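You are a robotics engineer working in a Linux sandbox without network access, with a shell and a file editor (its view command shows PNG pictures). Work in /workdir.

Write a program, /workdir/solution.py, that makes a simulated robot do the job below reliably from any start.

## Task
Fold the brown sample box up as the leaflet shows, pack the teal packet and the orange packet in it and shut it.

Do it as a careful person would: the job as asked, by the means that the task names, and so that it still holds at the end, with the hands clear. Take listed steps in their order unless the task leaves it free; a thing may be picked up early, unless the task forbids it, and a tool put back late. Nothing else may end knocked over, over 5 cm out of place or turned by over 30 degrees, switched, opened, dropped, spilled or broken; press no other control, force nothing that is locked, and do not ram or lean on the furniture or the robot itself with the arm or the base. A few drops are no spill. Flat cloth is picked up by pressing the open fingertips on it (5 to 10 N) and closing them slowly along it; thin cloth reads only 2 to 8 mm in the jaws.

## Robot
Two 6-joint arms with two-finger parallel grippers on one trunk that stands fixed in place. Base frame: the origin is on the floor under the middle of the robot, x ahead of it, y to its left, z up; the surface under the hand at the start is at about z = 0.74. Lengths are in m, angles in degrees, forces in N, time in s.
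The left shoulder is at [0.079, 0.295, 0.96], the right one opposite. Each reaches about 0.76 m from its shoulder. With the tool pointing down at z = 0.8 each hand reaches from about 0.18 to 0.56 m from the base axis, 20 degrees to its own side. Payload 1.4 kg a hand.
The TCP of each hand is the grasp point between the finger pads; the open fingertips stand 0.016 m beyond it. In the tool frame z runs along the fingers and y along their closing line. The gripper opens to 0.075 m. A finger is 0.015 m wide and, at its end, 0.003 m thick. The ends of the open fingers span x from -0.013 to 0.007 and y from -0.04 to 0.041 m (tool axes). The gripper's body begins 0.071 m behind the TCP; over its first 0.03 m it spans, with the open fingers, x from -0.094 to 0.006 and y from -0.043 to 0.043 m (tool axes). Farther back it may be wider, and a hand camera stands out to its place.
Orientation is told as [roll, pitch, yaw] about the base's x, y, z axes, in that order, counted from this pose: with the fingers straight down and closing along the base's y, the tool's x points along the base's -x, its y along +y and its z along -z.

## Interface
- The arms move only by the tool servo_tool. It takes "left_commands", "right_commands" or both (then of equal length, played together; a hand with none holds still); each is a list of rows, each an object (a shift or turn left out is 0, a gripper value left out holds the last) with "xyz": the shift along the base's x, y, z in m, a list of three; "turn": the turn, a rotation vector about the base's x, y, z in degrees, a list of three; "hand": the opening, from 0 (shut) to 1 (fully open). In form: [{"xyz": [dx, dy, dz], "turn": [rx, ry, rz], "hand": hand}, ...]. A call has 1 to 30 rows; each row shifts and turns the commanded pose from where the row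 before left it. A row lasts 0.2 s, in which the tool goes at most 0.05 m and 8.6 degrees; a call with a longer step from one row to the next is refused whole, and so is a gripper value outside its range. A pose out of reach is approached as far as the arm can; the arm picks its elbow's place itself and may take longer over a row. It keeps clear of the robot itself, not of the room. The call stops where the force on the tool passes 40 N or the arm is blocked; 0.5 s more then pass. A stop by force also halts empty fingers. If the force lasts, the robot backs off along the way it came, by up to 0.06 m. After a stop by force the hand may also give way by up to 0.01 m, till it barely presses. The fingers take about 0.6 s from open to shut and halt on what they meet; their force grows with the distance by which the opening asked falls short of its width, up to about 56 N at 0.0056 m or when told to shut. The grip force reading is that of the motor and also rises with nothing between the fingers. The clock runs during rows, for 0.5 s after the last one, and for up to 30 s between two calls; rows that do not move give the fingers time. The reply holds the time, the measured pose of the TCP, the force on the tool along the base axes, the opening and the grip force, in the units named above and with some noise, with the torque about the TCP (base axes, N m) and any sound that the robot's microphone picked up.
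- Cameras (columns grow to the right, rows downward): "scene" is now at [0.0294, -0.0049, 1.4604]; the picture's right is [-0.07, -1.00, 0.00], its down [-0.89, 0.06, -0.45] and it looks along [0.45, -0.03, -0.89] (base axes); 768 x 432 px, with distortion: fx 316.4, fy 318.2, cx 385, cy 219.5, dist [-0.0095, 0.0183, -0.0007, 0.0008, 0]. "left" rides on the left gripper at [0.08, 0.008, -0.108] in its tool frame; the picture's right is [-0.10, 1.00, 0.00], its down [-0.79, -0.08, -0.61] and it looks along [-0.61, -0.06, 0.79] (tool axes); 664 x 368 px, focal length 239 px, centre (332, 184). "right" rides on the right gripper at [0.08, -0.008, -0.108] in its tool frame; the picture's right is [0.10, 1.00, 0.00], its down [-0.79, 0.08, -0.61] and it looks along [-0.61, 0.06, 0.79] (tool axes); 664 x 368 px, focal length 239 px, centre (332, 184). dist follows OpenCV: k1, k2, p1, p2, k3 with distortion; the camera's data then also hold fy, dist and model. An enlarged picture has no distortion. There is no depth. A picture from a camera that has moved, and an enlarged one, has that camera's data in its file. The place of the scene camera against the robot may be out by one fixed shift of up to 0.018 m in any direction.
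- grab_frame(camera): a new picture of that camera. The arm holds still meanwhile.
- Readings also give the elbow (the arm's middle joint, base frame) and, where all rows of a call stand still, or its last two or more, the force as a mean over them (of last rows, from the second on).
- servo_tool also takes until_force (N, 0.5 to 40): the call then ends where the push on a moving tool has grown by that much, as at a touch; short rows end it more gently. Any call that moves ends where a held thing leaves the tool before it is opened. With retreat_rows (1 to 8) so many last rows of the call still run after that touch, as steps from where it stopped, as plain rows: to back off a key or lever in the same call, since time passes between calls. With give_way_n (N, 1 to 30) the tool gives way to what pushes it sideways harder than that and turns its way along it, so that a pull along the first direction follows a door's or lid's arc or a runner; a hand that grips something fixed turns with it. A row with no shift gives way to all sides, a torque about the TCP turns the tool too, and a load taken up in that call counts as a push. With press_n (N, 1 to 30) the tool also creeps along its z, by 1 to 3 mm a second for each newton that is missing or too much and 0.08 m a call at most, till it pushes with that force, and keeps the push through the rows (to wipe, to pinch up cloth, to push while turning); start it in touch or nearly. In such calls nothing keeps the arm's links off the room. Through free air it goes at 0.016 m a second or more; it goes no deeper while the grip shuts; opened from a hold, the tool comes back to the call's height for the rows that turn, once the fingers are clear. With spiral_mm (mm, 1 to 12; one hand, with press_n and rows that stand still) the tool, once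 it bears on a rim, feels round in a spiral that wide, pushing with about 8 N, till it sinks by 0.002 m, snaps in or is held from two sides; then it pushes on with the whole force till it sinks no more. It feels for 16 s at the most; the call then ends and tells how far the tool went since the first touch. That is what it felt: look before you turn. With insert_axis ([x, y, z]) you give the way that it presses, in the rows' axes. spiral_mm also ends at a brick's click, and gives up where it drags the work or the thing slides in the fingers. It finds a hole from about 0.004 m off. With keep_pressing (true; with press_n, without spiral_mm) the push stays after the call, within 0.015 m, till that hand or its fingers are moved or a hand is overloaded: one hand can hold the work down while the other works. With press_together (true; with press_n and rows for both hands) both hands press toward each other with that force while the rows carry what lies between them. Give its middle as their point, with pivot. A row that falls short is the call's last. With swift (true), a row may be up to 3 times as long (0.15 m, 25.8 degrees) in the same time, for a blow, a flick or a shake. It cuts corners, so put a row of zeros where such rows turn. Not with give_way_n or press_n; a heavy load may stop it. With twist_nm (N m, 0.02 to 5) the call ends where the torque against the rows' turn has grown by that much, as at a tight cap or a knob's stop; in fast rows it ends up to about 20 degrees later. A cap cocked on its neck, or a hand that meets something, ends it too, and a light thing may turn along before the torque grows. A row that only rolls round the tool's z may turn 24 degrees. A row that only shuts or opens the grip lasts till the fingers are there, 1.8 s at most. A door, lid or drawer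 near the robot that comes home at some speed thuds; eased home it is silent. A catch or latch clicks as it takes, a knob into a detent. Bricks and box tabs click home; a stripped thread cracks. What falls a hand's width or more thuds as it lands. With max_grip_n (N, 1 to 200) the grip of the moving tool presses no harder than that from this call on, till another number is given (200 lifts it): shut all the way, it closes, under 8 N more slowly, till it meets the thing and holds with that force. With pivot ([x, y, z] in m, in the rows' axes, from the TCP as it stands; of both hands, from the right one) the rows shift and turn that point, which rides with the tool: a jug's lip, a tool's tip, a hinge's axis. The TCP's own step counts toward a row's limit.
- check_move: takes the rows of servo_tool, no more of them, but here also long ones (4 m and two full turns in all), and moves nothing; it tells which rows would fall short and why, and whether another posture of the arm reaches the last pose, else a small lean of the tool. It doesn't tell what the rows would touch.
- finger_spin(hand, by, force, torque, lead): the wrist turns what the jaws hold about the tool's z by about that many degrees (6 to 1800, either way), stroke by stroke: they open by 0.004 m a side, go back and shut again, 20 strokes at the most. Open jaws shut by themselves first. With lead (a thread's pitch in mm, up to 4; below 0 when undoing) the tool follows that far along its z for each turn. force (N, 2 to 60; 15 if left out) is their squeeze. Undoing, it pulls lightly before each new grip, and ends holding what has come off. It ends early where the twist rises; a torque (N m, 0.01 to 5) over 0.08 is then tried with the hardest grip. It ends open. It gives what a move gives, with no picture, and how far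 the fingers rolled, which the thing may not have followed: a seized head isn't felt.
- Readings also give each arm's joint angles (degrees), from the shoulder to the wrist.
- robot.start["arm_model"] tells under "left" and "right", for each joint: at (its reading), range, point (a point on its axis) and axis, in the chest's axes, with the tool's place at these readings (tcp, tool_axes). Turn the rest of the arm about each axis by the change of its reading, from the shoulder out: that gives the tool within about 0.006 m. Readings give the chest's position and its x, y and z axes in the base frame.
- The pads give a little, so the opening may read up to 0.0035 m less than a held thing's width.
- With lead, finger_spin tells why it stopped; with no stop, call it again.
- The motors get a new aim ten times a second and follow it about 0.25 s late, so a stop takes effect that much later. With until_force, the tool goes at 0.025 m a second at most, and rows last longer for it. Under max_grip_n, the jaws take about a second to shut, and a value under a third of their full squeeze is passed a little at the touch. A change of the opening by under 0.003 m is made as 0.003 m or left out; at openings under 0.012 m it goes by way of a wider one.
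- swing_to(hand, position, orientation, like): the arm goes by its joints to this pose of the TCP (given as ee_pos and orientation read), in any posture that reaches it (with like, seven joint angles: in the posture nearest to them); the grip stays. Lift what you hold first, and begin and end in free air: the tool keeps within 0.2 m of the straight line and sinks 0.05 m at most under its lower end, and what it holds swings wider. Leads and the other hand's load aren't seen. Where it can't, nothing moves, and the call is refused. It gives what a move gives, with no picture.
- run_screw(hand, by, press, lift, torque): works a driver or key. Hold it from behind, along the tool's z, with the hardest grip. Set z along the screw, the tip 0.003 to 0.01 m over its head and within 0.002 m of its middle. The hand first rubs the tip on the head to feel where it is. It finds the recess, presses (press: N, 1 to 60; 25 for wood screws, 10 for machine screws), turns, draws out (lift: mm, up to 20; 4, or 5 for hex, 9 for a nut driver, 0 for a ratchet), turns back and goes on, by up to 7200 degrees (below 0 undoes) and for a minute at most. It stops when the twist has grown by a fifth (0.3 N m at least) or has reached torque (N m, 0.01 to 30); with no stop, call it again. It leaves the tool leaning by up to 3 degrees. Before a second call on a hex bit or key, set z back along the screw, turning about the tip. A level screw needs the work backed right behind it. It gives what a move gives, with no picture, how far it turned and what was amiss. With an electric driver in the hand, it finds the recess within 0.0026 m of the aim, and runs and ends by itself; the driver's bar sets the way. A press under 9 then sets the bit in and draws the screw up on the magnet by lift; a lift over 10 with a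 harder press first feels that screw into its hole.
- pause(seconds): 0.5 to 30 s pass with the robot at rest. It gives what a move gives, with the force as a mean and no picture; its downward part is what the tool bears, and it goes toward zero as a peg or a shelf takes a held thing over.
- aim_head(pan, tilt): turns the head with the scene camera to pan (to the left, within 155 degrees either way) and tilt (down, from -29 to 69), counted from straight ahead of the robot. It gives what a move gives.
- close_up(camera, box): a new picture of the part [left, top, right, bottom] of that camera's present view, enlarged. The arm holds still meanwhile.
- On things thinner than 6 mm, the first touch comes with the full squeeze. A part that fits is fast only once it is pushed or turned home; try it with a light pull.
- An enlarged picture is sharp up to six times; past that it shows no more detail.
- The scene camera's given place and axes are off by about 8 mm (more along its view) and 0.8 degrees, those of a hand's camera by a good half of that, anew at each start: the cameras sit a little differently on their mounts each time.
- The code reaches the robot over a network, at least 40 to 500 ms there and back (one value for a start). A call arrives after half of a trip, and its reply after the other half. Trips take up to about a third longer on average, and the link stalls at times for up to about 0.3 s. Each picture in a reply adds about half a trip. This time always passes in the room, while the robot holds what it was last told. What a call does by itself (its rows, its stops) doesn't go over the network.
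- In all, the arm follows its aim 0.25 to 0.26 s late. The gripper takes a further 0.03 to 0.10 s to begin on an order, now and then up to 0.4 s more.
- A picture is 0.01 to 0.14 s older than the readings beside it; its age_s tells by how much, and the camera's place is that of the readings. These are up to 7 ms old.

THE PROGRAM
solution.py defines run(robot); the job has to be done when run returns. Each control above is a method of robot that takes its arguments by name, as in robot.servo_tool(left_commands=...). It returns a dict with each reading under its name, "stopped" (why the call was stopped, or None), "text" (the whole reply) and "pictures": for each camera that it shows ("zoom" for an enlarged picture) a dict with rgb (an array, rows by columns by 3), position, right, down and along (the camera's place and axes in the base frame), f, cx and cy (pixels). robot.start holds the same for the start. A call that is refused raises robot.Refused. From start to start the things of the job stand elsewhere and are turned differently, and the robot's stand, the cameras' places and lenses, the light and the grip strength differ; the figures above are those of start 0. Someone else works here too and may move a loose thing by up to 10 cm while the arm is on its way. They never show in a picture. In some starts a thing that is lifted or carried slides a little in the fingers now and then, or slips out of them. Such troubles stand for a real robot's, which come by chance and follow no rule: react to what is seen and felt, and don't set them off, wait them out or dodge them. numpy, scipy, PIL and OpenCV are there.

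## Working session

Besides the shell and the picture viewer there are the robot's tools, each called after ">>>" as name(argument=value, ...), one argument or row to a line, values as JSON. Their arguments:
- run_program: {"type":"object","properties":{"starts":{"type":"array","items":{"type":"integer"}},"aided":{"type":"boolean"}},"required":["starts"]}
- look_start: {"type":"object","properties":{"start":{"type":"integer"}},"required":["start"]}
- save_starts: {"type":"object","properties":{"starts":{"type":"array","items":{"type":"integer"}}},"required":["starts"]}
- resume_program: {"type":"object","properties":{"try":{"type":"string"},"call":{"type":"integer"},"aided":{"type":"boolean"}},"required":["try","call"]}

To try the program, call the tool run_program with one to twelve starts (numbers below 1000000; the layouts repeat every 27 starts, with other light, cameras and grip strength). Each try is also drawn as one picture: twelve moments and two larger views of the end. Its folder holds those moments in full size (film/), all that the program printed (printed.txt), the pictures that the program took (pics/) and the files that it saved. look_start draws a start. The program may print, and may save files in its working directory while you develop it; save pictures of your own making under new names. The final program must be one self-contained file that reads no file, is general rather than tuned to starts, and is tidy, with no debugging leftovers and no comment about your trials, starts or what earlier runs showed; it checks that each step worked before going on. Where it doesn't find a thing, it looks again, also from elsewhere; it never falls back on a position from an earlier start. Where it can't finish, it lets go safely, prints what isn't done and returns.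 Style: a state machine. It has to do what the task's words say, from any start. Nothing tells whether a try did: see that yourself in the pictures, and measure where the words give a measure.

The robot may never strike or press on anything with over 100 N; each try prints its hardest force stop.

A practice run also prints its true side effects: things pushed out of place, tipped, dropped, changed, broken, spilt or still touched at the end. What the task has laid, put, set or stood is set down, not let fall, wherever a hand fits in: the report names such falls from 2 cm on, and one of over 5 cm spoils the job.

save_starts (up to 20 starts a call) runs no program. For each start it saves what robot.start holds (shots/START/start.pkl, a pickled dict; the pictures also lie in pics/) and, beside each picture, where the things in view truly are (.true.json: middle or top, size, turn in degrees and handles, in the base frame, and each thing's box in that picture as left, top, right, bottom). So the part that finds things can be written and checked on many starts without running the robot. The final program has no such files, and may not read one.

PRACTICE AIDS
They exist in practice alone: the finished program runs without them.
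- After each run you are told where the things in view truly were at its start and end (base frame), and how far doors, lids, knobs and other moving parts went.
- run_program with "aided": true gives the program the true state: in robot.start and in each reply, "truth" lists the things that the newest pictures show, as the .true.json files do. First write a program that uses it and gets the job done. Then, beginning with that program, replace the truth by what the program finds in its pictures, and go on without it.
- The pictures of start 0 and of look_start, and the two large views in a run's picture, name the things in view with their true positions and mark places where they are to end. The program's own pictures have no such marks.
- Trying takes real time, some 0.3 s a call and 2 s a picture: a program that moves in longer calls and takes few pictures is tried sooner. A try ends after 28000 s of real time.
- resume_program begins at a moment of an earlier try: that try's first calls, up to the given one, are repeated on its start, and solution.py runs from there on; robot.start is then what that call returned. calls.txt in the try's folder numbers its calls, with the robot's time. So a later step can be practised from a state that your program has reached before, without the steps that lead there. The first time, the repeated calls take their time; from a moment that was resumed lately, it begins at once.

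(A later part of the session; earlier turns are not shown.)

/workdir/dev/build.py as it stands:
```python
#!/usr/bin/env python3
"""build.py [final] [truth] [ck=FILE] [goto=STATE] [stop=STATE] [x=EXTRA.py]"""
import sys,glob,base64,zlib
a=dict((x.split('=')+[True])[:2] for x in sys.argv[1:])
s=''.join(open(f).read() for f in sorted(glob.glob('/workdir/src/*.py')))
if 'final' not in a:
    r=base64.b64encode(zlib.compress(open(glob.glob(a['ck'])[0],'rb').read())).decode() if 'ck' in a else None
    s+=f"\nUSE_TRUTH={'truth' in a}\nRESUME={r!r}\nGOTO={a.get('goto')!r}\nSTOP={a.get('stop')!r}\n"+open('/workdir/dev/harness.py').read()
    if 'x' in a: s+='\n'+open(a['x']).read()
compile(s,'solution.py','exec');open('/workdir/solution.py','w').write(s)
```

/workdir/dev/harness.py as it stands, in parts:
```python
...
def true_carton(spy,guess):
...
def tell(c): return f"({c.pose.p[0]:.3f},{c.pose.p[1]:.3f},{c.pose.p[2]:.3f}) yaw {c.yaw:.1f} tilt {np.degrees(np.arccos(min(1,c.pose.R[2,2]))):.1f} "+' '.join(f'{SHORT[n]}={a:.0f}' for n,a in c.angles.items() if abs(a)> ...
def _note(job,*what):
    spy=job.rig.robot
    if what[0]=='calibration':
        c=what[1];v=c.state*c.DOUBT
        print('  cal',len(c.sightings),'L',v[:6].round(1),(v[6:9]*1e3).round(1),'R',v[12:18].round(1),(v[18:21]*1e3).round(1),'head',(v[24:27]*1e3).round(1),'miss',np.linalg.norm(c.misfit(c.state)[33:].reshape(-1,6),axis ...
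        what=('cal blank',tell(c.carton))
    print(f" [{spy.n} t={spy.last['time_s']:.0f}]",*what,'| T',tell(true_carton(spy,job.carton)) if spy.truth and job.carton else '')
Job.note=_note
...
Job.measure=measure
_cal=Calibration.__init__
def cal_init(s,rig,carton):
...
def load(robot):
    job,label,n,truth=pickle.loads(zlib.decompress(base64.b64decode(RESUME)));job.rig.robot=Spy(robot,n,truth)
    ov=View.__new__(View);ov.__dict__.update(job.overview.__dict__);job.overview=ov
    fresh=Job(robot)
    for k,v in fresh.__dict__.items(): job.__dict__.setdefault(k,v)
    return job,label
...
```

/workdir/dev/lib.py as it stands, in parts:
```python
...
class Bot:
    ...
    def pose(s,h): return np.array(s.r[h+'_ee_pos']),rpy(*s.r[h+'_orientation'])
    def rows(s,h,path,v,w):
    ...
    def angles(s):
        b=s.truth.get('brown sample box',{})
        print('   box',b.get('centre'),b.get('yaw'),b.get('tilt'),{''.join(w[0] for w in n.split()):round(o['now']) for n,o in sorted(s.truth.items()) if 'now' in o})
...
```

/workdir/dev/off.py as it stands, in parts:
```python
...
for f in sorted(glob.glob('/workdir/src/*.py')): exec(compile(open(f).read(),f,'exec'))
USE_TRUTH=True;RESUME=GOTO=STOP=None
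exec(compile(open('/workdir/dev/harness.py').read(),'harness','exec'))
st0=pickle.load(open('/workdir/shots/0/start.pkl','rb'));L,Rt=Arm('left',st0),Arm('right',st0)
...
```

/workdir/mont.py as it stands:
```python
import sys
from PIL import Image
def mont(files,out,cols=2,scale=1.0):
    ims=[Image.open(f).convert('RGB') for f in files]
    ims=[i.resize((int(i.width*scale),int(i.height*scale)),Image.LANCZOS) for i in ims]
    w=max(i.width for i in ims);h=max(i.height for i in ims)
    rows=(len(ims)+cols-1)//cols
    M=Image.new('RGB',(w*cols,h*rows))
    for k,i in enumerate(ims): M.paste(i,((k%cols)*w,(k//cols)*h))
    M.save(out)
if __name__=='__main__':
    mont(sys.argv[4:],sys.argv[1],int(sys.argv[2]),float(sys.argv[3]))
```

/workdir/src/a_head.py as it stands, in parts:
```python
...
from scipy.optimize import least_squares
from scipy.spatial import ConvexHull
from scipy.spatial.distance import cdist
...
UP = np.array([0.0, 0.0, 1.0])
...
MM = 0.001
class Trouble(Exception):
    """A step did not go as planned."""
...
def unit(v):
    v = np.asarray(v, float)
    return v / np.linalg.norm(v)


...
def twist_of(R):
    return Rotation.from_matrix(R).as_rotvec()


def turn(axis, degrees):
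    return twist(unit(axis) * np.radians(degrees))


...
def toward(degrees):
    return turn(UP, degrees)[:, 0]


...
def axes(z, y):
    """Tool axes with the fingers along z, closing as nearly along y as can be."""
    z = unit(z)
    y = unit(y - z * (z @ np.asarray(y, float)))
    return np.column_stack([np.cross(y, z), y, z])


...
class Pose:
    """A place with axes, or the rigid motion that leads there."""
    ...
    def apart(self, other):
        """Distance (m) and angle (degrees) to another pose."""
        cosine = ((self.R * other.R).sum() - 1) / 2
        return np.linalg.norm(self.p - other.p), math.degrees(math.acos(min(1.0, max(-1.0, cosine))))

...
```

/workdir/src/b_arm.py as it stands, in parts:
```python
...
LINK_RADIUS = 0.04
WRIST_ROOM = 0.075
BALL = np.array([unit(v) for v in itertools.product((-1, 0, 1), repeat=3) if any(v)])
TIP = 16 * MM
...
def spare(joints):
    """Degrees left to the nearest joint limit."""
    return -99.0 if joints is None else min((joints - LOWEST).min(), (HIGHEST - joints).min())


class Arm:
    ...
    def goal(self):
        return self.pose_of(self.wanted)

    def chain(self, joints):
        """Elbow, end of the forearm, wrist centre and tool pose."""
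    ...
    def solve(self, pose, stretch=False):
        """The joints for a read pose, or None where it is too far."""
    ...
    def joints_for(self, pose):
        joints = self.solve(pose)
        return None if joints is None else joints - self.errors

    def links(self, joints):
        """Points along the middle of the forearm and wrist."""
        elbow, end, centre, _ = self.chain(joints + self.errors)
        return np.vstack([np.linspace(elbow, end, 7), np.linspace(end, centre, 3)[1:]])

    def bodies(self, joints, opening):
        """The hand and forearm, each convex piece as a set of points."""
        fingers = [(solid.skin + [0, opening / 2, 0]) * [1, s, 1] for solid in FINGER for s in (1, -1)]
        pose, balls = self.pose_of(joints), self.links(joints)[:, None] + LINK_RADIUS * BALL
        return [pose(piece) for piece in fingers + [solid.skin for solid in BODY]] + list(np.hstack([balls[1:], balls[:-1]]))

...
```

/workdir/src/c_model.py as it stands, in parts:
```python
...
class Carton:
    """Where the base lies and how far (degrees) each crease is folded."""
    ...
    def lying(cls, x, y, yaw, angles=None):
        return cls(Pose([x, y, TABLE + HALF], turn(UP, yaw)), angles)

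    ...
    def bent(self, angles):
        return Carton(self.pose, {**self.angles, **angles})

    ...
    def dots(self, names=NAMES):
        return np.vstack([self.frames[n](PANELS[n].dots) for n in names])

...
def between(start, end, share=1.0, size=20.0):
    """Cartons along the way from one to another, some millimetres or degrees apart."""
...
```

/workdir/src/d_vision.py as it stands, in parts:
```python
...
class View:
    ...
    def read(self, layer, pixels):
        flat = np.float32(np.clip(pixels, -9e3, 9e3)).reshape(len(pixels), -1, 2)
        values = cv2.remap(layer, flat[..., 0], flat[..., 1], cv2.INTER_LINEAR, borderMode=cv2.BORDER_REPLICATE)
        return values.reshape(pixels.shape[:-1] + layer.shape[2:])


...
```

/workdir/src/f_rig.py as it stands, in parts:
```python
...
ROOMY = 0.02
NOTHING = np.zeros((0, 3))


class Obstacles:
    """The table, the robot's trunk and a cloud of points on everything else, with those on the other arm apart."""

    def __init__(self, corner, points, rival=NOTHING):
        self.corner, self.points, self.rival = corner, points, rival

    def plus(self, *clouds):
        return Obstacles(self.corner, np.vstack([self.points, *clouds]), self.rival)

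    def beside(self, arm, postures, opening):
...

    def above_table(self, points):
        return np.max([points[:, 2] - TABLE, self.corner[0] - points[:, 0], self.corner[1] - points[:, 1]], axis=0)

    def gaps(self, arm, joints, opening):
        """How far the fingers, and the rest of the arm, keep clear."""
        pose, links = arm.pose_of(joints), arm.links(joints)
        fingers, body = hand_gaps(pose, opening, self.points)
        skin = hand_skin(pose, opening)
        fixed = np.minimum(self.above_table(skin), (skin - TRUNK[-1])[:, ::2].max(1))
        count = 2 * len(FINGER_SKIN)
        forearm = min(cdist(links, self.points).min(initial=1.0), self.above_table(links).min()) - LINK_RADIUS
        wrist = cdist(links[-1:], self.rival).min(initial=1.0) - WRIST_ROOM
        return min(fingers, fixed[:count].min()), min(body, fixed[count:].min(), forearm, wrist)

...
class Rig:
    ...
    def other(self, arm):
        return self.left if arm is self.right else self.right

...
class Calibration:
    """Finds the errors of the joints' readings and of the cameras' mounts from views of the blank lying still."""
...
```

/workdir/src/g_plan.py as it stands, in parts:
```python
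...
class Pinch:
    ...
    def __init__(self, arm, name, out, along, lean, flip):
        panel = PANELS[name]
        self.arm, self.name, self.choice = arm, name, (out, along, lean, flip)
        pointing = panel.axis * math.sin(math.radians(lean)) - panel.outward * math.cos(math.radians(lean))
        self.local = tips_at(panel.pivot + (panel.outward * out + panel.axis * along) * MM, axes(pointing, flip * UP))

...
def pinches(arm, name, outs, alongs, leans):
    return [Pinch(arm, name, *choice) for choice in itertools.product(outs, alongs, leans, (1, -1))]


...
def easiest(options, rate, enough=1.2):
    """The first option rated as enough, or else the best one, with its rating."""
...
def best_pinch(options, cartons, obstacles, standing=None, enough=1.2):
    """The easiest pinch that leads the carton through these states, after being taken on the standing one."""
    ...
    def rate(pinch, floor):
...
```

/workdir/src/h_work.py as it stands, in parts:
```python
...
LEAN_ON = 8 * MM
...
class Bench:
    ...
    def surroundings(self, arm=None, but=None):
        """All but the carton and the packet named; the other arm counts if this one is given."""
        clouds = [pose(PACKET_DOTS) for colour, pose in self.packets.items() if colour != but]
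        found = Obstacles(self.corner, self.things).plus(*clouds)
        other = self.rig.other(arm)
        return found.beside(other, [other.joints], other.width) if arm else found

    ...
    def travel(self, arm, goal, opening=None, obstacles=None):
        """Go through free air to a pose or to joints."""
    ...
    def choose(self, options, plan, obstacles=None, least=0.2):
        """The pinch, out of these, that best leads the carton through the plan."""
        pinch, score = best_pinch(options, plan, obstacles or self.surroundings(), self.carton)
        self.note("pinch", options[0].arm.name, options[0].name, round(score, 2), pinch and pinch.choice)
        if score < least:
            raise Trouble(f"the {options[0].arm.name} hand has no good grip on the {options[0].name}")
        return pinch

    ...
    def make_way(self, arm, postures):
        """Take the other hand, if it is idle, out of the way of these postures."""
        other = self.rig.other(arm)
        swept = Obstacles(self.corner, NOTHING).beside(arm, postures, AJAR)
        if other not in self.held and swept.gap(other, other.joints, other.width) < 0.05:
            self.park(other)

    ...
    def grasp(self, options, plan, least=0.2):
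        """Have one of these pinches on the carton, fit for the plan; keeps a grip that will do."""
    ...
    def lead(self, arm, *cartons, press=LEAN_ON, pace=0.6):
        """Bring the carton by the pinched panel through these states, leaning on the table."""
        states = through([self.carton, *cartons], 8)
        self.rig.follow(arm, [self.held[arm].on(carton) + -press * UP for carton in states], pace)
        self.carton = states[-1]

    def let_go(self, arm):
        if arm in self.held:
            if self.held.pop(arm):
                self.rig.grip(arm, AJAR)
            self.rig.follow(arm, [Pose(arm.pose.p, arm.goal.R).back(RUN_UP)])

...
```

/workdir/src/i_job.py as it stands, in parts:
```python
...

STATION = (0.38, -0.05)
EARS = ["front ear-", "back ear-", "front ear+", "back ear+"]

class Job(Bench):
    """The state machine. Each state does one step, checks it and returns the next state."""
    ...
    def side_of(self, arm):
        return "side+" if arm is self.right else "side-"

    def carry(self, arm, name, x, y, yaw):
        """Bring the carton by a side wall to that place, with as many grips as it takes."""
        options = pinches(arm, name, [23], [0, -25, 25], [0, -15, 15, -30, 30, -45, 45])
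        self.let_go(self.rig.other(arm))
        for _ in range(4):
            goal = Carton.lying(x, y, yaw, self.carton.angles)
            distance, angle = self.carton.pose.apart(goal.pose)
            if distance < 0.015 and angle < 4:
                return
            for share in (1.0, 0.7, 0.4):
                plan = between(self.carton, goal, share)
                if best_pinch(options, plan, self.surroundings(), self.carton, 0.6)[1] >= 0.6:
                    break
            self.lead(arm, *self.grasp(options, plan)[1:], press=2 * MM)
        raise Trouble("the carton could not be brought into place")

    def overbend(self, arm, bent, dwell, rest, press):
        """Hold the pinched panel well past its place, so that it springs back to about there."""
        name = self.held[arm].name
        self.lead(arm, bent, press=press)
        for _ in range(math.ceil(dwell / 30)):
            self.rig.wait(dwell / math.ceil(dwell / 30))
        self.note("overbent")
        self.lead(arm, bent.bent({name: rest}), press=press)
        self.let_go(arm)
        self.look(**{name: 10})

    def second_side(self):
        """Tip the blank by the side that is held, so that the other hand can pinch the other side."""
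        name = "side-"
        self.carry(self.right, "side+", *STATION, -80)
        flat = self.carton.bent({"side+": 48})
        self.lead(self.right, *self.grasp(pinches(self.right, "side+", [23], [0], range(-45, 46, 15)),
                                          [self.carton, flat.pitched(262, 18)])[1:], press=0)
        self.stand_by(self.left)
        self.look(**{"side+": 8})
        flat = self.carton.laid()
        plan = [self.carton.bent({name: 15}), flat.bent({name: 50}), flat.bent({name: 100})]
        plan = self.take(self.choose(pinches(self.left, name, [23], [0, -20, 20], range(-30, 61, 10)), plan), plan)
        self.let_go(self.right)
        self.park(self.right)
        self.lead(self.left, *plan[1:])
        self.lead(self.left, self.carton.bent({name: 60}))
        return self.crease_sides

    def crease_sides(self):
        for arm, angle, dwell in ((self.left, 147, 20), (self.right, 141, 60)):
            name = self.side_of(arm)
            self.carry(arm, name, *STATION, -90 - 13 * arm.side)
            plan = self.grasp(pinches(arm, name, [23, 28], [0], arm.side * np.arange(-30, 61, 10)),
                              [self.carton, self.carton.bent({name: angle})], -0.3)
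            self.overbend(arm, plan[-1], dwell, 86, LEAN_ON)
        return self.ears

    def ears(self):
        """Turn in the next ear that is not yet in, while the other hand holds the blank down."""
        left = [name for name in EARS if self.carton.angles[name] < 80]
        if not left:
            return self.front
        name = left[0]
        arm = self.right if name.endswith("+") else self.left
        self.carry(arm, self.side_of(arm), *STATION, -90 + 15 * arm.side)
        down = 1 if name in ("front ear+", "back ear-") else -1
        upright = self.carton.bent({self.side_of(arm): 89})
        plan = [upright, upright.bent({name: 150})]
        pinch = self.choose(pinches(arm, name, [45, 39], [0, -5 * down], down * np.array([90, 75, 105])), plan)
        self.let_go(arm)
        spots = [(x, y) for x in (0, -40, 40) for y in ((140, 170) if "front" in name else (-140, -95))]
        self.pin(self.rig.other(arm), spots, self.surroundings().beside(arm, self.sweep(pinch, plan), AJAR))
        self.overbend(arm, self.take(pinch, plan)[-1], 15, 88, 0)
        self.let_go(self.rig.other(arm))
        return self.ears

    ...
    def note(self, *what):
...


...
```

```bash
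cd /workdir && python3 - <<'EOF'
s=open('src/i_job.py').read()
a=s.index('    def carry(');b=s.index('    def overbend(')
s=s[:a]+'''    def carry(self, goal):
        """Bring the carton by a side wall to that place, with as many grips as it takes."""
        raised = [arm for arm in self.rig.arms if self.carton.angles[self.side_of(arm)] > 30]
        for _ in range(4):
            distance, angle = self.carton.pose.apart(goal.pose)
            if distance < 0.01 and angle < 3:
                return
            ways = [(pinches(arm, self.side_of(arm), [23], [0, -25, 25], [0, -15, 15, -30, 30, -45, 45]),
                     between(self.carton, Carton(goal.pose, self.carton.angles), share))
                    for share in (1.0, 0.7, 0.4) for arm in sorted(raised, key=lambda arm: arm not in self.held)]
            (options, plan), _ = easiest(ways, lambda way, _: best_pinch(*way, self.surroundings(), self.carton, 0.6)[1], 0.6)
            self.let_go(self.rig.other(options[0].arm))
            self.lead(options[0].arm, *self.grasp(options, plan)[1:], press=2 * MM)
        raise Trouble("the carton could not be brought into place")

    def arrange(self, rate, enough=0.9):
        """See that the carton lies where the next step is rated well enough, moving it no farther than need be."""
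        rest = cKDTree(self.surroundings().points)

        def rating(place, floor):
            swept = np.vstack([carton.dots() for carton in between(self.carton, place, size=15)[1:]])
            room = min((place.pose.p[:2] - self.corner - 0.06).min() / 0.015, rest.query(swept[::3])[0].min() / 0.02)
            return min(room, rate(place)) if room > floor else room

        if rate(self.carton) < 0.8 * enough:
            places = sorted((Carton.lying(*place, self.carton.angles) for place in STATIONS),
                            key=lambda place: np.dot(place.pose.apart(self.carton.pose), [500, 1]))
            place, score = easiest(places, rating, enough)
            self.note("arrange", place and (place.pose.p[:2], round(place.yaw)), round(score, 2))
            if score < 0.2:
                raise Trouble("there is no place for the carton that suits the next step")
            self.carry(place)

    def prepare(self, options, plan_for):
        """Arrange the carton so that one of the pinches can lead it through its plan, and give that plan."""
        self.arrange(lambda carton: best_pinch(options, plan_for(carton), self.surroundings(), carton, 0.9)[1])
        return plan_for(self.carton)

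'''+s[b:]
s=s.replace('''        self.carry(self.right, "side+", *STATION, -80)
''','''        self.carry(Carton.lying(0.38, -0.05, -80))
''')
a=s.index('            self.carry(arm, name, *STATION, -90 - 13');b=s.index('        return self.ears\n\n    def ears')
s=s[:a]+'''            options = pinches(arm, name, [23, 28], [0], arm.side * np.arange(-30, 61, 10))
            plan = self.prepare(options, lambda carton: [carton, carton.bent({name: angle})])
            self.let_go(self.rig.other(arm))
            self.overbend(arm, self.grasp(options, plan)[-1], dwell, 86, LEAN_ON)
'''+s[b:]
a=s.index('        self.carry(arm, self.side_of(arm), *STATION, -90 + 15');b=s.index('        spots = [(x, y) for x in (0, -40')
s=s[:a]+'''        down = 1 if name in ("front ear+", "back ear-") else -1
        options = pinches(arm, name, [45, 39], [0, -5 * down], down * np.array([90, 75, 105]))
        plan = self.prepare(options, lambda carton: [carton.bent({self.side_of(arm): 89, name: angle})
                                                     for angle in (carton.angles[name], 150)])
        pinch = self.choose(options, plan)
        self.let_go(arm)
'''+s[b:]
s=s.replace('STATION = (0.38, -0.05)\n','STATIONS = list(itertools.product((0.36, 0.39, 0.42), (-0.11, -0.08, -0.05, -0.02), range(-120, -59, 5)))\n')
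open('src/i_job.py','w').write(s)
s=open('src/a_head.py').read().replace('import ConvexHull','import ConvexHull, cKDTree');open('src/a_head.py','w').write(s)
s=open('src/g_plan.py').read().replace('self.arm, self.name, self.choice = arm, name, (out, along, lean, flip)','self.arm, self.name, self.choice = arm, name, (out, int(along), int(lean), flip)');open('src/g_plan.py','w').write(s)
EOF
python3 dev/build.py truth 'ck=runs/031_start0/ck_0119*'
```

```text
(no output)
```

>>> resume_program(
  try="031_start0",
  call=119,
  aided=true,
)

```text
start 0: the program ran to its end; ended at 482 s after 87 calls; force stops 0; side effects: sample box lid is still touched; sample box left front ear is still touched; picture: runs/032_start0/film.png
truly, at the start (base frame, m): brown sample box middle [0.386, -0.034, 0.741], turned -114.0 degrees; teal packet middle [0.317, 0.179, 0.749], turned -1.0 degrees; brown sample box inside top [0.388, -0.035, 0.743], turned -114.0 degrees; orange packet middle [0.532, 0.175, 0.749], turned -48.0 degrees; brown sample box right side middle [0.348, -0.122, 0.741], turned to -0.0 degrees (shut 90.0, open 0.0); brown sample box right front ear middle [0.268, -0.086, 0.741], turned to -0.0 degrees (shut 90.0, open 0.0); spool of white cord middle [0.45, 0.31, 0.763], turned 180.0 degrees; brown sample box front wall middle [0.308, 0.0, 0.741], turned to -0.0 degrees (shut 90.0, open 0.0); brown sample box wall top middle [0.283, 0.011, 0.741], turned to -0.0 degrees (shut 90.0, open 0.0); brown sample box right back ear middle [0.426, -0.156, 0.741], turned to 0.0 degrees (shut 90.0, open 0.0); brown sample box inner wall middle [0.258, 0.022, 0.741], turned to 0.0 degrees (shut 90.0, open 0.0); brown sample box left front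 ear middle [0.345, 0.088, 0.741], turned to -0.0 degrees (shut 90.0, open 0.0); brown sample box back wall middle [0.465, -0.069, 0.741], turned to -0.0 degrees (shut 90.0, open 0.0); brown sample box left side middle [0.425, 0.053, 0.741], turned to -0.0 degrees (shut 90.0, open 0.0); brown sample box left back ear middle [0.503, 0.019, 0.741], turned to 0.0 degrees (shut 90.0, open 0.0); brown sample box right lid wing middle [0.507, -0.18, 0.741], turned to 0.0 degrees (shut 90.0, open 0.0)
truly, at the end (base frame, m): brown sample box middle [0.395, -0.045, 0.742], turned -70.0 degrees; teal packet middle [0.317, 0.179, 0.749], turned -1.0 degrees; orange packet middle [0.532, 0.175, 0.749], turned -48.0 degrees; brown sample box left front ear middle [0.31, -0.028, 0.765], turned to 59.2 degrees (shut 90.0, open 0.0); brown sample box front wall middle [0.315, -0.075, 0.742], turned to 0.7 degrees (shut 90.0, open 0.0); brown sample box right lid wing middle [0.583, -0.066, 0.742], turned to 1.3 degrees (shut 90.0, open 0.0); brown sample box right back ear middle [0.501, -0.086, 0.767], turned to -1.3 degrees (shut 90.0, open 0.0); brown sample box lid middle [0.551, 0.012, 0.741], turned to 1.6 degrees (shut 90.0, open 0.0); brown sample box wall top middle [0.289, -0.085, 0.742], turned to 0.1 degrees (shut 90.0, open 0.0); brown sample box back wall middle [0.476, -0.016, 0.742], turned to -2.2 degrees (shut 90.0, open 0.0); brown sample box inner wall middle [0.264, -0.094, 0.742], turned to 0.0 degrees (shut 90.0, open 0.0); brown sample box left side middle [0.37, 0.021, 0.766], turned to 90.8 degrees (shut 90.0, open 0.0); brown sample box right front ear middle [0.339, -0.146, 0.765], turned to -1.3 degrees (shut 90.0, open 0.0); brown sample box lid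 flap middle [0.622, 0.038, 0.742], turned to 0.7 degrees (shut 90.0, open 0.0); brown sample box left back ear middle [0.448, 0.055, 0.767], turned to -10.7 degrees (shut 90.0, open 0.0); brown sample box right side middle [0.421, -0.115, 0.766], turned to 83.6 degrees (shut 90.0, open 0.0)
truly, parts that move: brown sample box right side turns from 90 (shut) to 0 (open) degrees: -0 at the start, -0 to 140.5 on the way, 83.6 at the end; brown sample box right front ear turns from 90 (shut) to 0 (open) degrees: -0 at the start, -8.3 to -0 on the way, -1.3 at the end; brown sample box front wall turns from 90 (shut) to 0 (open) degrees: -0 at the start, -0 to 1.3 on the way, 0.7 at the end; brown sample box wall top turns from 90 (shut) to 0 (open) degrees: -0 at the start, -0 to 0.1 on the way, 0.1 at the end; brown sample box right back ear turns from 90 (shut) to 0 (open) degrees: 0 at the start, -8.6 to 1.3 on the way, -1.3 at the end; brown sample box inner wall turns from 90 (shut) to 0 (open) degrees: 0 at the start, 0 to 0 on the way, 0 at the end; brown sample box left front ear turns from 90 (shut) to 0 (open) degrees: -0 at the start, -22.8 to 59.2 on the way, 59.2 at the end; brown sample box back wall turns from 90 (shut) to 0 (open) degrees: -0 at the start, -2.4 to 5.4 on the way, -2.2 at the end
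] look: expected (0.388,-0.055,0.741) yaw -105.0 tilt 0.0 s+=86 be+=1 s-=87 fe-=-10 be-=-11 f=1 
        truth    (0.394,-0.050,0.741) yaw -103.9 tilt 0.0 s+=84 fe+=-1 be+=-1 s-=87 fe-=-10 be-=-11 f=1 w+=1
=== 164 t=406 ears
 [164 t=406] arrange (array([ 0.39, -0.05]), -70) 0.92 | T (0.394,-0.050,0.741) yaw -103.9 tilt 0.0 s+=84 fe+=-1 be+=-1 s-=87 fe-=-10 be-=-11 f=1 w+=1
 [164 t=406] pinch left side- 2.0 (23, 0, 0, -1) | T (0.394,-0.050,0.741) yaw -103.9 tilt 0.0 s+=84 fe+=-1 be+=-1 s-=87 fe-=-10 be-=-11 f=1 w+=1
 [169] look: expected (0.394,-0.050,0.741) yaw -103.9 tilt 0.0 s+=84 fe+=-1 be+=-1 s-=87 fe-=-10 be-=-11 f=1 w+=1 
        truth    (0.394,-0.050,0.741) yaw -103.9 tilt 0.0 s+=84 fe+=-1 be+=-1 s-=87 fe-=-10 be-=-11 f=1 w+=1
 [180 t=433] pinch left front ear- 1.16 (45, 0, -90, 1) | T (0.395,-0.047,0.744) yaw -69.5 tilt 1.3 s+=84 fe+=-1 be+=-1 s-=86 fe-=-10 be-=-11 w+=1
 [182 t=436] pin right 1.13 | T (0.395,-0.047,0.741) yaw -69.5 tilt 0.0 s+=84 fe+=-1 be+=-1 s-=86 fe-=-10 be-=-11 w+=1
 [194] look: expected (0.390,-0.050,0.741) yaw -70.0 tilt 0.0 s+=84 fe+=-1 be+=-1 s-=87 fe-=-10 be-=-11 f=1 w+=1 
        truth    (0.395,-0.047,0.741) yaw -69.5 tilt 0.0 s+=84 fe+=-1 be+=-1 s-=86 fe-=-10 be-=-11 w+=1
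   !! 206 servo_tool None ['left hand out of reach, approached as far as the arm can: row 21 (row 21: the arm would meet the other arm; short by 0.002 m and 3.0 degrees)']
Traceback (most recent call last):
  File "solution.py", line 1567, in run
    state=state()
  File "solution.py", line 1455, in ears
    self.overbend(arm, self.take(pinch, plan)[-1], 15, 88, 0)
    ~~~~~~~~~~~~~^^^^^^^^^^^^^^^^^^^^^^^^^^^^^^^^^^^^^^^^^^^^
  File "solution.py", line 1405, in overbend
    self.lead(arm, bent, press=press)
    ~~~~~~~~~^^^^^^^^^^^^^^^^^^^^^^^^
  File "solution.py", line 1238, in lead
    self.rig.follow(arm, [self.held[arm].on(carton) + -press * UP for carton in states], pace)
    ~~~~~~~~~~~~~~~^^^^^^^^^^^^^^^^^^^^^^^^^^^^^^^^^^^^^^^^^^^^^^^^^^^^^^^^^^^^^^^^^^^^^^^^^^^
  File "solution.py", line 908, in follow
    self.drive({arm: path}, pace)
    ~~~~~~~~~~^^^^^^^^^^^^^^^^^^^
  File "solution.py", line 900, in drive
    self.play(rows)
    ~~~~~~~~~^^^^^^
  File "solution.py", line 880, in play
    raise Trouble(f"a move was cut short ({reply['stopped'] or 'out of reach'})")
sol.Trouble: a move was cut short (out of reach)
     l err [0. 0. 0.] [0. 0. 0.] w 0.0021 F [-5.2, 9.0, 0.6]
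     r err [-0.4 -0.7 18.3] [1.  0.2 0.1] w 0.0 F [1.0, 0.4, 7.8]
```

```bash
cd /workdir && ls runs/032_start0/film runs/032_start0/pics | tail -30 | tr '\n' ' '; python3 mont.py pics/m.png 2 1.2 runs/032_start0/film/11* runs/028_start0/film/11*
```

```text
174_zoom.json 174_zoom.png 175_left.json 175_left.png 176_right.json 176_right.png 180_zoom.json 180_zoom.png 181_left.json 181_left.png 182_right.json 182_right.png 201_zoom.json 201_zoom.png 202_left.json 202_left.png 203_right.json 203_right.png 206_zoom.json 206_zoom.png 207_left.json 207_left.png 208_right.json 208_right.png 233_zoom.json 233_zoom.png 234_left.json 234_left.png 235_right.json 235_right.png 
```

View /workdir/pics/m.png

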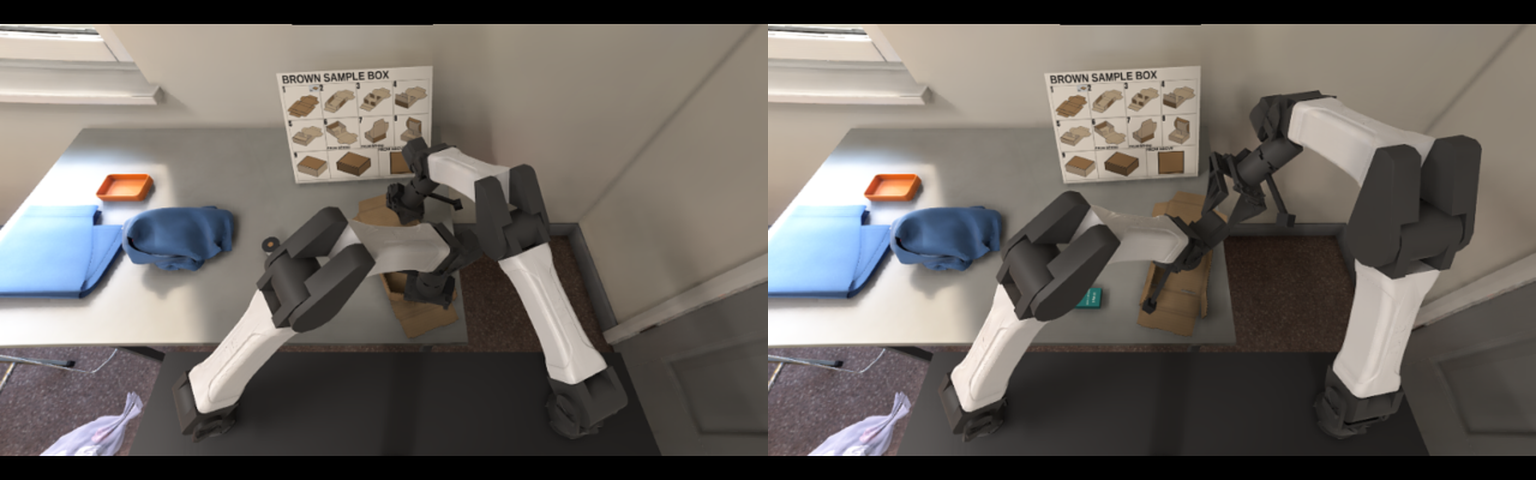

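```bash
cd /workdir && cat > dev/x.py <<'EOF'
import re
def exp(self):
    rig=self.rig;rng=np.random.default_rng(2);out=[];spy=rig.robot
    def rnd(arm,p,tilt,n=300):
        for _ in range(n):
            R=axes(turn(toward(rng.uniform(0,360)),rng.uniform(0,tilt))@-UP,toward(rng.uniform(0,360)))
            P=Pose(p,R)
            if spare(arm.joints_for(P))>10: return P
    def cloud(arm,q,w):
        e=arm.chain(q)[0]
        return np.vstack(arm.bodies(q,w)+[p+.04*BALL for p in np.linspace(arm.foot,e,6)])
    for k in range(14):
        P=None
        while P is None: P=rnd(self.right,np.array([rng.uniform(.3,.55),rng.uniform(-.12,.08),rng.uniform(.84,.88)]),50)
        self.travel(self.right,P,[0,0.075,0.026][k%3])
        T=cKDTree(cloud(self.right,self.right.joints,self.right.width));n=0;t0=time.time()
        while n<45 and time.time()-t0<60:
            Q=rnd(self.left,np.array([rng.uniform(.28,.55),rng.uniform(-.25,-.05),rng.uniform(.76,.92)]),60,30)
            if Q is None: continue
            d=unit(rng.normal([0,1,0],[.7,.3,.15]))
            def g(s):
                q=self.left.joints_for(Q+d*s)
                return -1 if spare(q)<5 else T.query(cloud(self.left,q,self.left.width)[::2],distance_upper_bound=.2)[0].min()
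            s=.45
            while s>0 and g(s)<0: s-=.03
            if s<.15 or g(s)<.1: continue
            while s>-.1 and (G:=g(s))>.008: s-=max(min(G,.1)*.8,.004)
            if G<0 or s<=-.1: continue
            Ps=[Q+d*(s+.135-.005*i) for i in range(29)]
            qs=[self.left.joints_for(q) for q in Ps]
            if min(map(spare,qs))<3: continue
            prev=self.left.aim;rows=[]
            for q in qs:
                r=self.left.chain(q)[3]
                rows.append({'xyz':(r.p-prev.p).tolist(),'turn':np.degrees(twist_of(r.R@prev.R.T)).tolist()});prev=r
            t=spy.robot.check_move(left_commands=rows)['text']
            out.append((self.right.joints,self.right.width,qs,self.left.width,t,self.right.solve(self.right.aim)));n+=1
    pickle.dump(out,open('gaps.pkl','wb'));print(len(out))
Job.exp=exp
EOF
python3 dev/build.py truth 'ck=runs/024_start0/ck_0048*' goto=exp x=dev/x.py
```

```text
(no output)
```

>>> resume_program(
  try="024_start0",
  call=48,
)

```text
start 0: the program ran to its end; ended at 383 s after 644 calls; force stops 0; side effects: none; picture: runs/033_start0/film.png
truly, at the start (base frame, m): brown sample box middle [0.386, -0.034, 0.741], turned -114.0 degrees; teal packet middle [0.317, 0.179, 0.749], turned -1.0 degrees; brown sample box inside top [0.388, -0.035, 0.743], turned -114.0 degrees; orange packet middle [0.532, 0.175, 0.749], turned -48.0 degrees; brown sample box right side middle [0.348, -0.122, 0.741], turned to -0.0 degrees (shut 90.0, open 0.0); brown sample box right front ear middle [0.268, -0.086, 0.741], turned to -0.0 degrees (shut 90.0, open 0.0); spool of white cord middle [0.45, 0.31, 0.763], turned 180.0 degrees; brown sample box front wall middle [0.308, 0.0, 0.741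], turned to -0.0 degrees (shut 90.0, open 0.0); brown sample box wall top middle [0.283, 0.011, 0.741], turned to -0.0 degrees (shut 90.0, open 0.0); brown sample box right back ear middle [0.426, -0.156, 0.741], turned to 0.0 degrees (shut 90.0, open 0.0); brown sample box inner wall middle [0.258, 0.022, 0.741], turned to 0.0 degrees (shut 90.0, open 0.0); brown sample box left front ear middle [0.345, 0.088, 0.741], turned to -0.0 degrees (shut 90.0, open 0.0); brown sample box back wall middle [0.465, -0.069, 0.741], turned to -0.0 degrees (shut 90.0, open 0.0); brown sample box left side middle [0.425, 0.053, 0.741], turned to -0.0 degrees (shut 90.0, open 0.0); brown sample box left back ear middle [0.503, 0.019, 0.741], turned to 0.0 degrees (shut 90.0, open 0.0); brown sample box right lid wing middle [0.507, -0.18, 0.741], turned to 0.0 degrees (shut 90.0, open 0.0)
truly, at the end (base frame, m): brown sample box middle [0.386, -0.034, 0.741], turned -114.0 degrees; teal packet middle [0.317, 0.179, 0.749], turned -1.0 degrees; brown sample box inside top [0.388, -0.035, 0.743], turned -114.0 degrees; orange packet middle [0.532, 0.175, 0.749], turned -48.0 degrees; brown sample box left front ear middle [0.345, 0.088, 0.741], turned to -0.0 degrees (shut 90.0, open 0.0); brown sample box wall top middle [0.283, 0.011, 0.741], turned to -0.0 degrees (shut 90.0, open 0.0); brown sample box front wall middle [0.308, 0.0, 0.741], turned to -0.0 degrees (shut 90.0, open 0.0); brown sample box inner wall middle [0.258, 0.022, 0.741], turned to 0.0 degrees (shut 90.0, open 0.0); brown sample box left side middle [0.425, 0.053, 0.741], turned to -0.0 degrees (shut 90.0, open 0.0); brown sample box right front ear middle [0.268, -0.086, 0.741], turned to -0.0 degrees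 (shut 90.0, open 0.0); brown sample box left back ear middle [0.503, 0.019, 0.741], turned to 0.0 degrees (shut 90.0, open 0.0); brown sample box right side middle [0.348, -0.122, 0.741], turned to -0.0 degrees (shut 90.0, open 0.0); brown sample box back wall middle [0.465, -0.069, 0.741], turned to -0.0 degrees (shut 90.0, open 0.0); brown sample box right back ear middle [0.426, -0.156, 0.741], turned to 0.0 degrees (shut 90.0, open 0.0); spool of white cord middle [0.45, 0.31, 0.763], turned 180.0 degrees; brown sample box left lid wing middle [0.575, -0.025, 0.741], turned to 0.0 degrees (shut 90.0, open 0.0)
truly, parts that move: brown sample box right side turns from 90 (shut) to 0 (open) degrees: -0 at the start, -0 to -0 on the way, -0 at the end; brown sample box right front ear turns from 90 (shut) to 0 (open) degrees: -0 at the start, -0 to -0 on the way, -0 at the end; brown sample box front wall turns from 90 (shut) to 0 (open) degrees: -0 at the start, -0 to -0 on the way, -0 at the end; brown sample box wall top turns from 90 (shut) to 0 (open) degrees: -0 at the start, -0 to -0 on the way, -0 at the end; brown sample box right back ear turns from 90 (shut) to 0 (open) degrees: 0 at the start, 0 to 0 on the way, 0 at the end; brown sample box inner wall turns from 90 (shut) to 0 (open) degrees: 0 at the start, 0 to 0 on the way, 0 at the end; brown sample box left front ear turns from 90 (shut) to 0 (open) degrees: -0 at the start, -0 to -0 on the way, -0 at the end; brown sample box back wall turns from 90 (shut) to 0 (open) degrees: -0 at the start, -0 to -0 on the way, -0 at the end
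630
=== 62 t=367 end
```

```bash
cd /workdir && cat > dev/gapfit.py <<'EOF'
exec(open('/workdir/dev/off.py').read())
import re
S=[]
for f in('029','033'):
  for d in pickle.load(open(f'runs/{f}_start0/gaps.pkl','rb')):
    qr,wr,ql,wl,t=d[:5]
    m=re.search(r'row (\d+): ([^;]*); short by ([\d.]+) m and ([\d.]+)',t)
    k,why=(int(m[1])-1,m[2]) if m else (len(ql),'ok')
    if k==0 or 'ok'!=why and 'other arm' not in why: continue
    S.append((ql[k-1],qr,0,wl,wr))
    if why!='ok': S.append((ql[k],qr,1,wl,wr))
y=np.array([s[2] for s in S]);print(len(y),y.sum())
def frames(arm,q):
    e,end,c,P=arm.chain(q);az=np.radians(q[0]);left=np.array([-np.sin(az),np.cos(az),0])
    sh=arm.foot+.02*np.array([np.cos(az),np.sin(az),0])
    z5=P.R[:,2];x5=np.cross(left,unit(c-end));
    return [Pose(sh,axes(e-sh,left)),Pose(e,axes(end-e,left)),Pose(end,axes(c-end,left)),Pose(c,axes(z5,np.cross(z5,x5))),P]
FA=[frames(L,s[0]) for s in S];FB=[frames(Rt,s[1]) for s in S]
def arr(F): return np.array([[f.R for f in fr] for fr in F]),np.array([[f.p for f in fr] for fr in F])
(RA,PA),(RB,PB)=arr(FA),arr(FB)
if __name__=='__main__':
  # spheres: frame, centre, radius
  sp=[(0,0,0,z,.04) for z in(.1,.16,.21,.264)]+[(1,0,0,z,.04) for z in np.linspace(0,.252,8)]+[(1,x,0,z,.035) for x in(-.03,.03) for z in(.03,.09,.25)]
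  sp+=[(2,x,yy,z,.035) for x,yy in((0,0),(.025,0),(-.025,0),(0,.025),(0,-.025)) for z in(.0,.074)]
  sp+=[(3,x,yy,z,.03) for x,yy in((0,0),(.025,0),(-.025,0),(0,.025),(0,-.025)) for z in(.0,.04)]
  sp+=[(4,x,yy,z,.02) for x in(-.075,-.044,-.013) for yy in(-.025,.025) for z in(-.085,-.11)]+[(4,-.03,0,-.05,.02),(4,-.01,0,-.02,.01)]
  sp=np.array(sp);fi=sp[:,0].astype(int);X=sp[:,1:].copy();X0=X.copy()
  m=v=0;N=len(y)
  for it in range(600):
    A=np.einsum('nkij,kj->nki',RA[:,fi],X[:,:3])+PA[:,fi];B=np.einsum('nkij,kj->nki',RB[:,fi],X[:,:3])+PB[:,fi]
    D=np.sqrt(np.maximum((A**2).sum(2)[:,:,None]+(B**2).sum(2)[:,None]-2*A@B.transpose(0,2,1),1e-12));G=D-X[:,3][:,None]-X[:,3]
    g=G.min((1,2));T=.008*(1-it/600)+.001
    W=np.exp(-(G-g[:,None,None])/T);W/=W.sum((1,2),keepdims=True)
    dl=np.where(y==1,np.clip((g+.002)/.005,0,1),-np.clip((-g+.002)/.005,0,1));W*=dl[:,None,None]
    U=W/D
    gA=A*U.sum(2)[...,None]-U@B;gB=B*U.sum(1)[...,None]-U.transpose(0,2,1)@A
    gr=np.zeros_like(X);gr[:,:3]=np.einsum('nkij,nki->kj',RA[:,fi],gA)+np.einsum('nkij,nki->kj',RB[:,fi],gB);gr[:,3]=-W.sum((0,2))-W.sum((0,1))
    gr+=(X-X0)*15
    m=.9*m+.1*gr;v=.99*v+.01*gr**2;X-=.0008*m/(np.sqrt(v)+.3);X[:,3]=np.maximum(X[:,3],0)
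    if it%100==0 or it==599: print(it,np.where(y==1,np.maximum(g,0),np.maximum(-g,0)).mean()*1e3,np.percentile(g[y==1]*1e3,[50,90,99,100]),np.percentile(g[y==0]*1e3,[0,1,10]))
  use=(np.abs(W).sum((0,2))+np.abs(W).sum((0,1)))
  for f,x,x0,u in zip(fi,X,X0,use): print(f,(x*1e3).round().astype(int),(x0*1e3).round().astype(int),round(u))
EOF
time python3 dev/gapfit.py
```

```text
905 211
0 5.653986497138312 [ 15.581  54.535  96.327 110.257] [-44.319 -14.802   0.937]
100 0.7175457934100999 [-1.38   6.986 28.83  33.417] [-8.56  -5.631 -0.199]
200 0.44583789410890257 [-1.478  4.024 16.618 19.822] [-7.361 -4.138 -0.222]
300 0.35284679590011475 [-1.373  3.392  8.313 19.16 ] [-14.903  -4.793   0.176]
400 0.3134619549589813 [-1.516  2.993  9.24  20.216] [-9.525 -3.892  0.255]
500 0.3074212801518228 [-1.585  2.568 10.15  19.696] [-9.906 -4.292  0.262]
599 0.3000259459252129 [-1.455  2.723 10.403 18.902] [-11.225  -4.358   0.241]
0 [  0   0 100  40] [  0   0 100  40] 0
0 [  0   0 160  40] [  0   0 160  40] 0
0 [  0   0 210  40] [  0   0 210  40] 0
0 [  0   0 264  40] [  0   0 264  40] 0
1 [-5 14 11 45] [ 0  0  0 40] 2
1 [-4 -1 33 34] [ 0  0 36 40] 0
1 [-9 -2 71 29] [ 0  0 72 40] 0
1 [-12  -2 108  25] [  0   0 108  40] 0
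1 [-10   2 142  21] [  0   0 144  40] 1
1 [  9  -2 182  19] [  0   0 180  40] 2
1 [-17   0 222  37] [  0   0 216  40] 2
1 [  0   3 245  41] [  0   0 252  40] 2
1 [-30   0  30  35] [-30   0  30  35] 0
1 [-39 -14  83  43] [-30   0  90  35] 1
1 [-23  -7 251  32] [-30   0 250  35] 2
1 [23 -3 21 23] [30  0 30 35] 0
1 [ 15 -11  87  10] [30  0 90 35] 1
1 [ 27   4 251  32] [ 30   0 250  35] 2
2 [ 0  0  0 35] [ 0  0  0 35] 0
2 [-18  -2  65  28] [ 0  0 74 35] 2
2 [21  4  3 34] [25  0  0 35] 1
2 [26  2 75 26] [25  0 74 35] 0
2 [-23  -3  10  33] [-25   0   0  35] 2
2 [-73   0  60  29] [-25   0  74  35] 30
2 [ -4  19 -17  30] [ 0 25  0 35] 1
2 [-10  25  61  15] [ 0 25 74 35] 1
2 [ -9 -23  16  25] [  0 -25   0  35] 3
2 [ -1 -14  73  20] [  0 -25  74  35] 0
3 [ 0  0  0 26] [ 0  0  0 30] 0
3 [-2 -6 34 21] [ 0  0 40 30] 0
3 [25  2  1 25] [25  0  0 30] 0
3 [45  2 34 20] [25  0 40 30] 1
3 [-77  -2   9  28] [-25   0   0  30] 82
3 [-36  10  30  19] [-25   0  40  30] 5
3 [ 2 19  4 16] [ 0 25  0 30] 0
3 [ 2 17 33 14] [ 0 25 40 30] 0
3 [ -6 -23   0  14] [  0 -25   0  30] 2
3 [ -6 -19  40  18] [  0 -25  40  30] 0
4 [-88 -43 -58   7] [-75 -25 -85  20] 15
4 [ -97  -13 -116    4] [ -75  -25 -110   20] 3
4 [-100   45  -47    1] [-75  25 -85  20] 12
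4 [-92  13 -95   6] [ -75   25 -110   20] 5
4 [-37 -25 -82  15] [-44 -25 -85  20] 0
4 [ -43  -19 -109   10] [ -44  -25 -110   20] 0
4 [-43  31 -71  11] [-44  25 -85  20] 1
4 [ -47   22 -113    8] [ -44   25 -110   20] 0
4 [  82   -1 -122   10] [-13 -25 -85  20] 17
4 [ 10 -37 -98   7] [ -13  -25 -110   20] 5
4 [  5  53 -47   4] [-13  25 -85  20] 7
4 [-12  22 -95  13] [ -13   25 -110   20] 3
4 [-17 -34 -17  11] [-30   0 -50  20] 5
4 [-16  17  20   7] [-10   0 -20  10] 6
real	0m31.013s
user	0m30.579s
sys	0m0.580s
```

```bash
cd /workdir && python3 - <<'EOF'
def sub(f,a,b):
    s=open(f).read();assert s.count(a)==1,(f,a,s.count(a));open(f,'w').write(s.replace(a,b))
sub('src/b_arm.py','WRIST_ROOM = 0.075\n','')
sub('src/b_arm.py','''        """Points along the middle of the forearm and wrist."""
        elbow, end, centre, _ = self.chain(joints + self.errors)
        return np.vstack([np.linspace(elbow, end, 7), np.linspace(end, centre, 3)[1:]])
''','''        """Points along the middle of the forearm, the wrist and the motor that stands out from it."""
        elbow, end, centre, _ = self.chain(joints + self.errors)
        motor = centre + 0.072 * turn(toward(joints[0] + 90), -90) @ unit(centre - end)
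        return np.vstack([np.linspace(elbow, end, 7), np.linspace(end, centre, 3)[1:], np.linspace(centre, motor, 3)[1:]])
''')
s=open('src/f_rig.py').read()
a=s.index('    """The table, the robot\'s trunk and a cloud');b=s.index('    def above_table')
s=s[:a]+'''    """The table, the robot's trunk and a cloud of points on everything else."""

    def __init__(self, corner, *clouds):
        self.corner = corner
        self.points = np.vstack([np.zeros((0, 3)), *clouds])

    def plus(self, *clouds):
        return Obstacles(self.corner, self.points, *clouds)

    def beside(self, arm, postures, opening):
        """With that arm in each of these postures."""
        return self.plus(*(body for joints in postures for body in arm.bodies(joints, opening)))

'''+s[b:]
s=s.replace('''        wrist = cdist(links[-1:], self.rival).min(initial=1.0) - WRIST_ROOM
''','').replace('forearm, wrist)','forearm)').replace('NOTHING = np.zeros((0, 3))\n','')
open('src/f_rig.py','w').write(s)
sub('src/h_work.py','Obstacles(self.corner, NOTHING)','Obstacles(self.corner)')
sub('src/h_work.py','Obstacles(self.corner, self.things).plus(*clouds)','Obstacles(self.corner, self.things, *clouds)')
EOF
cat > /tmp/t.py <<'EOF'
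__name__='x'
exec(open('/workdir/dev/gapfit.py').read())
O=Obstacles((9,9));g=np.array([O.beside(Rt,[s[1]],s[4]).gaps(L,s[0],s[3]) for s in S])*1e3
print(np.percentile(g.min(1)[y==1],[50,75,90,95,99,100]),np.percentile(g.min(1)[y==0],[0,10,50]))
print(g[y==1][np.argsort(-g.min(1)[y==1])[:12]].round().tolist())
EOF
python3 /tmp/t.py
```

```text
905 211
[-9.313 -3.6    1.853  4.494 11.27  23.588] [-29.222 -13.952  -7.067]
[[24.0, 32.0], [95.0, 20.0], [39.0, 11.0], [25.0, 10.0], [11.0, 9.0], [30.0, 8.0], [7.0, 7.0], [15.0, 6.0], [6.0, 9.0], [5.0, 54.0], [11.0, 5.0], [13.0, 4.0]]
```

```bash
cd /workdir && python3 - <<'EOF'
s=open('dev/build.py').read()
s=s.replace("RESUME={r!r}","FAST={'fast' in a}\\nRESUME={r!r}");open('dev/build.py','w').write(s)
s=open('dev/harness.py').read()
s=s.replace("_cal=Calibration.__init__","""if FAST:
    def look(job,*a,**k):
        t=true_carton(job.rig.robot,job.carton);d=t.pose.apart(job.carton.pose)
        print(f' [{job.rig.robot.n}] look d={d[0]*1e3:.0f}mm',tell(t));job.carton=t
    Job.look=look
_cal=Calibration.__init__""")
s=s.replace("""'| T',tell(true_carton(spy,job.carton)) if spy.truth and job.carton else '')""","""'| T '+tell(true_carton(spy,job.carton)) if spy.truth and job.carton and what[0] not in('pinch','pin','arrange') else '')""")
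open('dev/harness.py','w').write(s)
s=open('dev/off.py').read().replace('USE_TRUTH=True;','USE_TRUTH=True;FAST=False;');open('dev/off.py','w').write(s)
EOF
python3 dev/build.py truth fast 'ck=runs/032_start0/ck_0164*'
```

```text
(no output)
```

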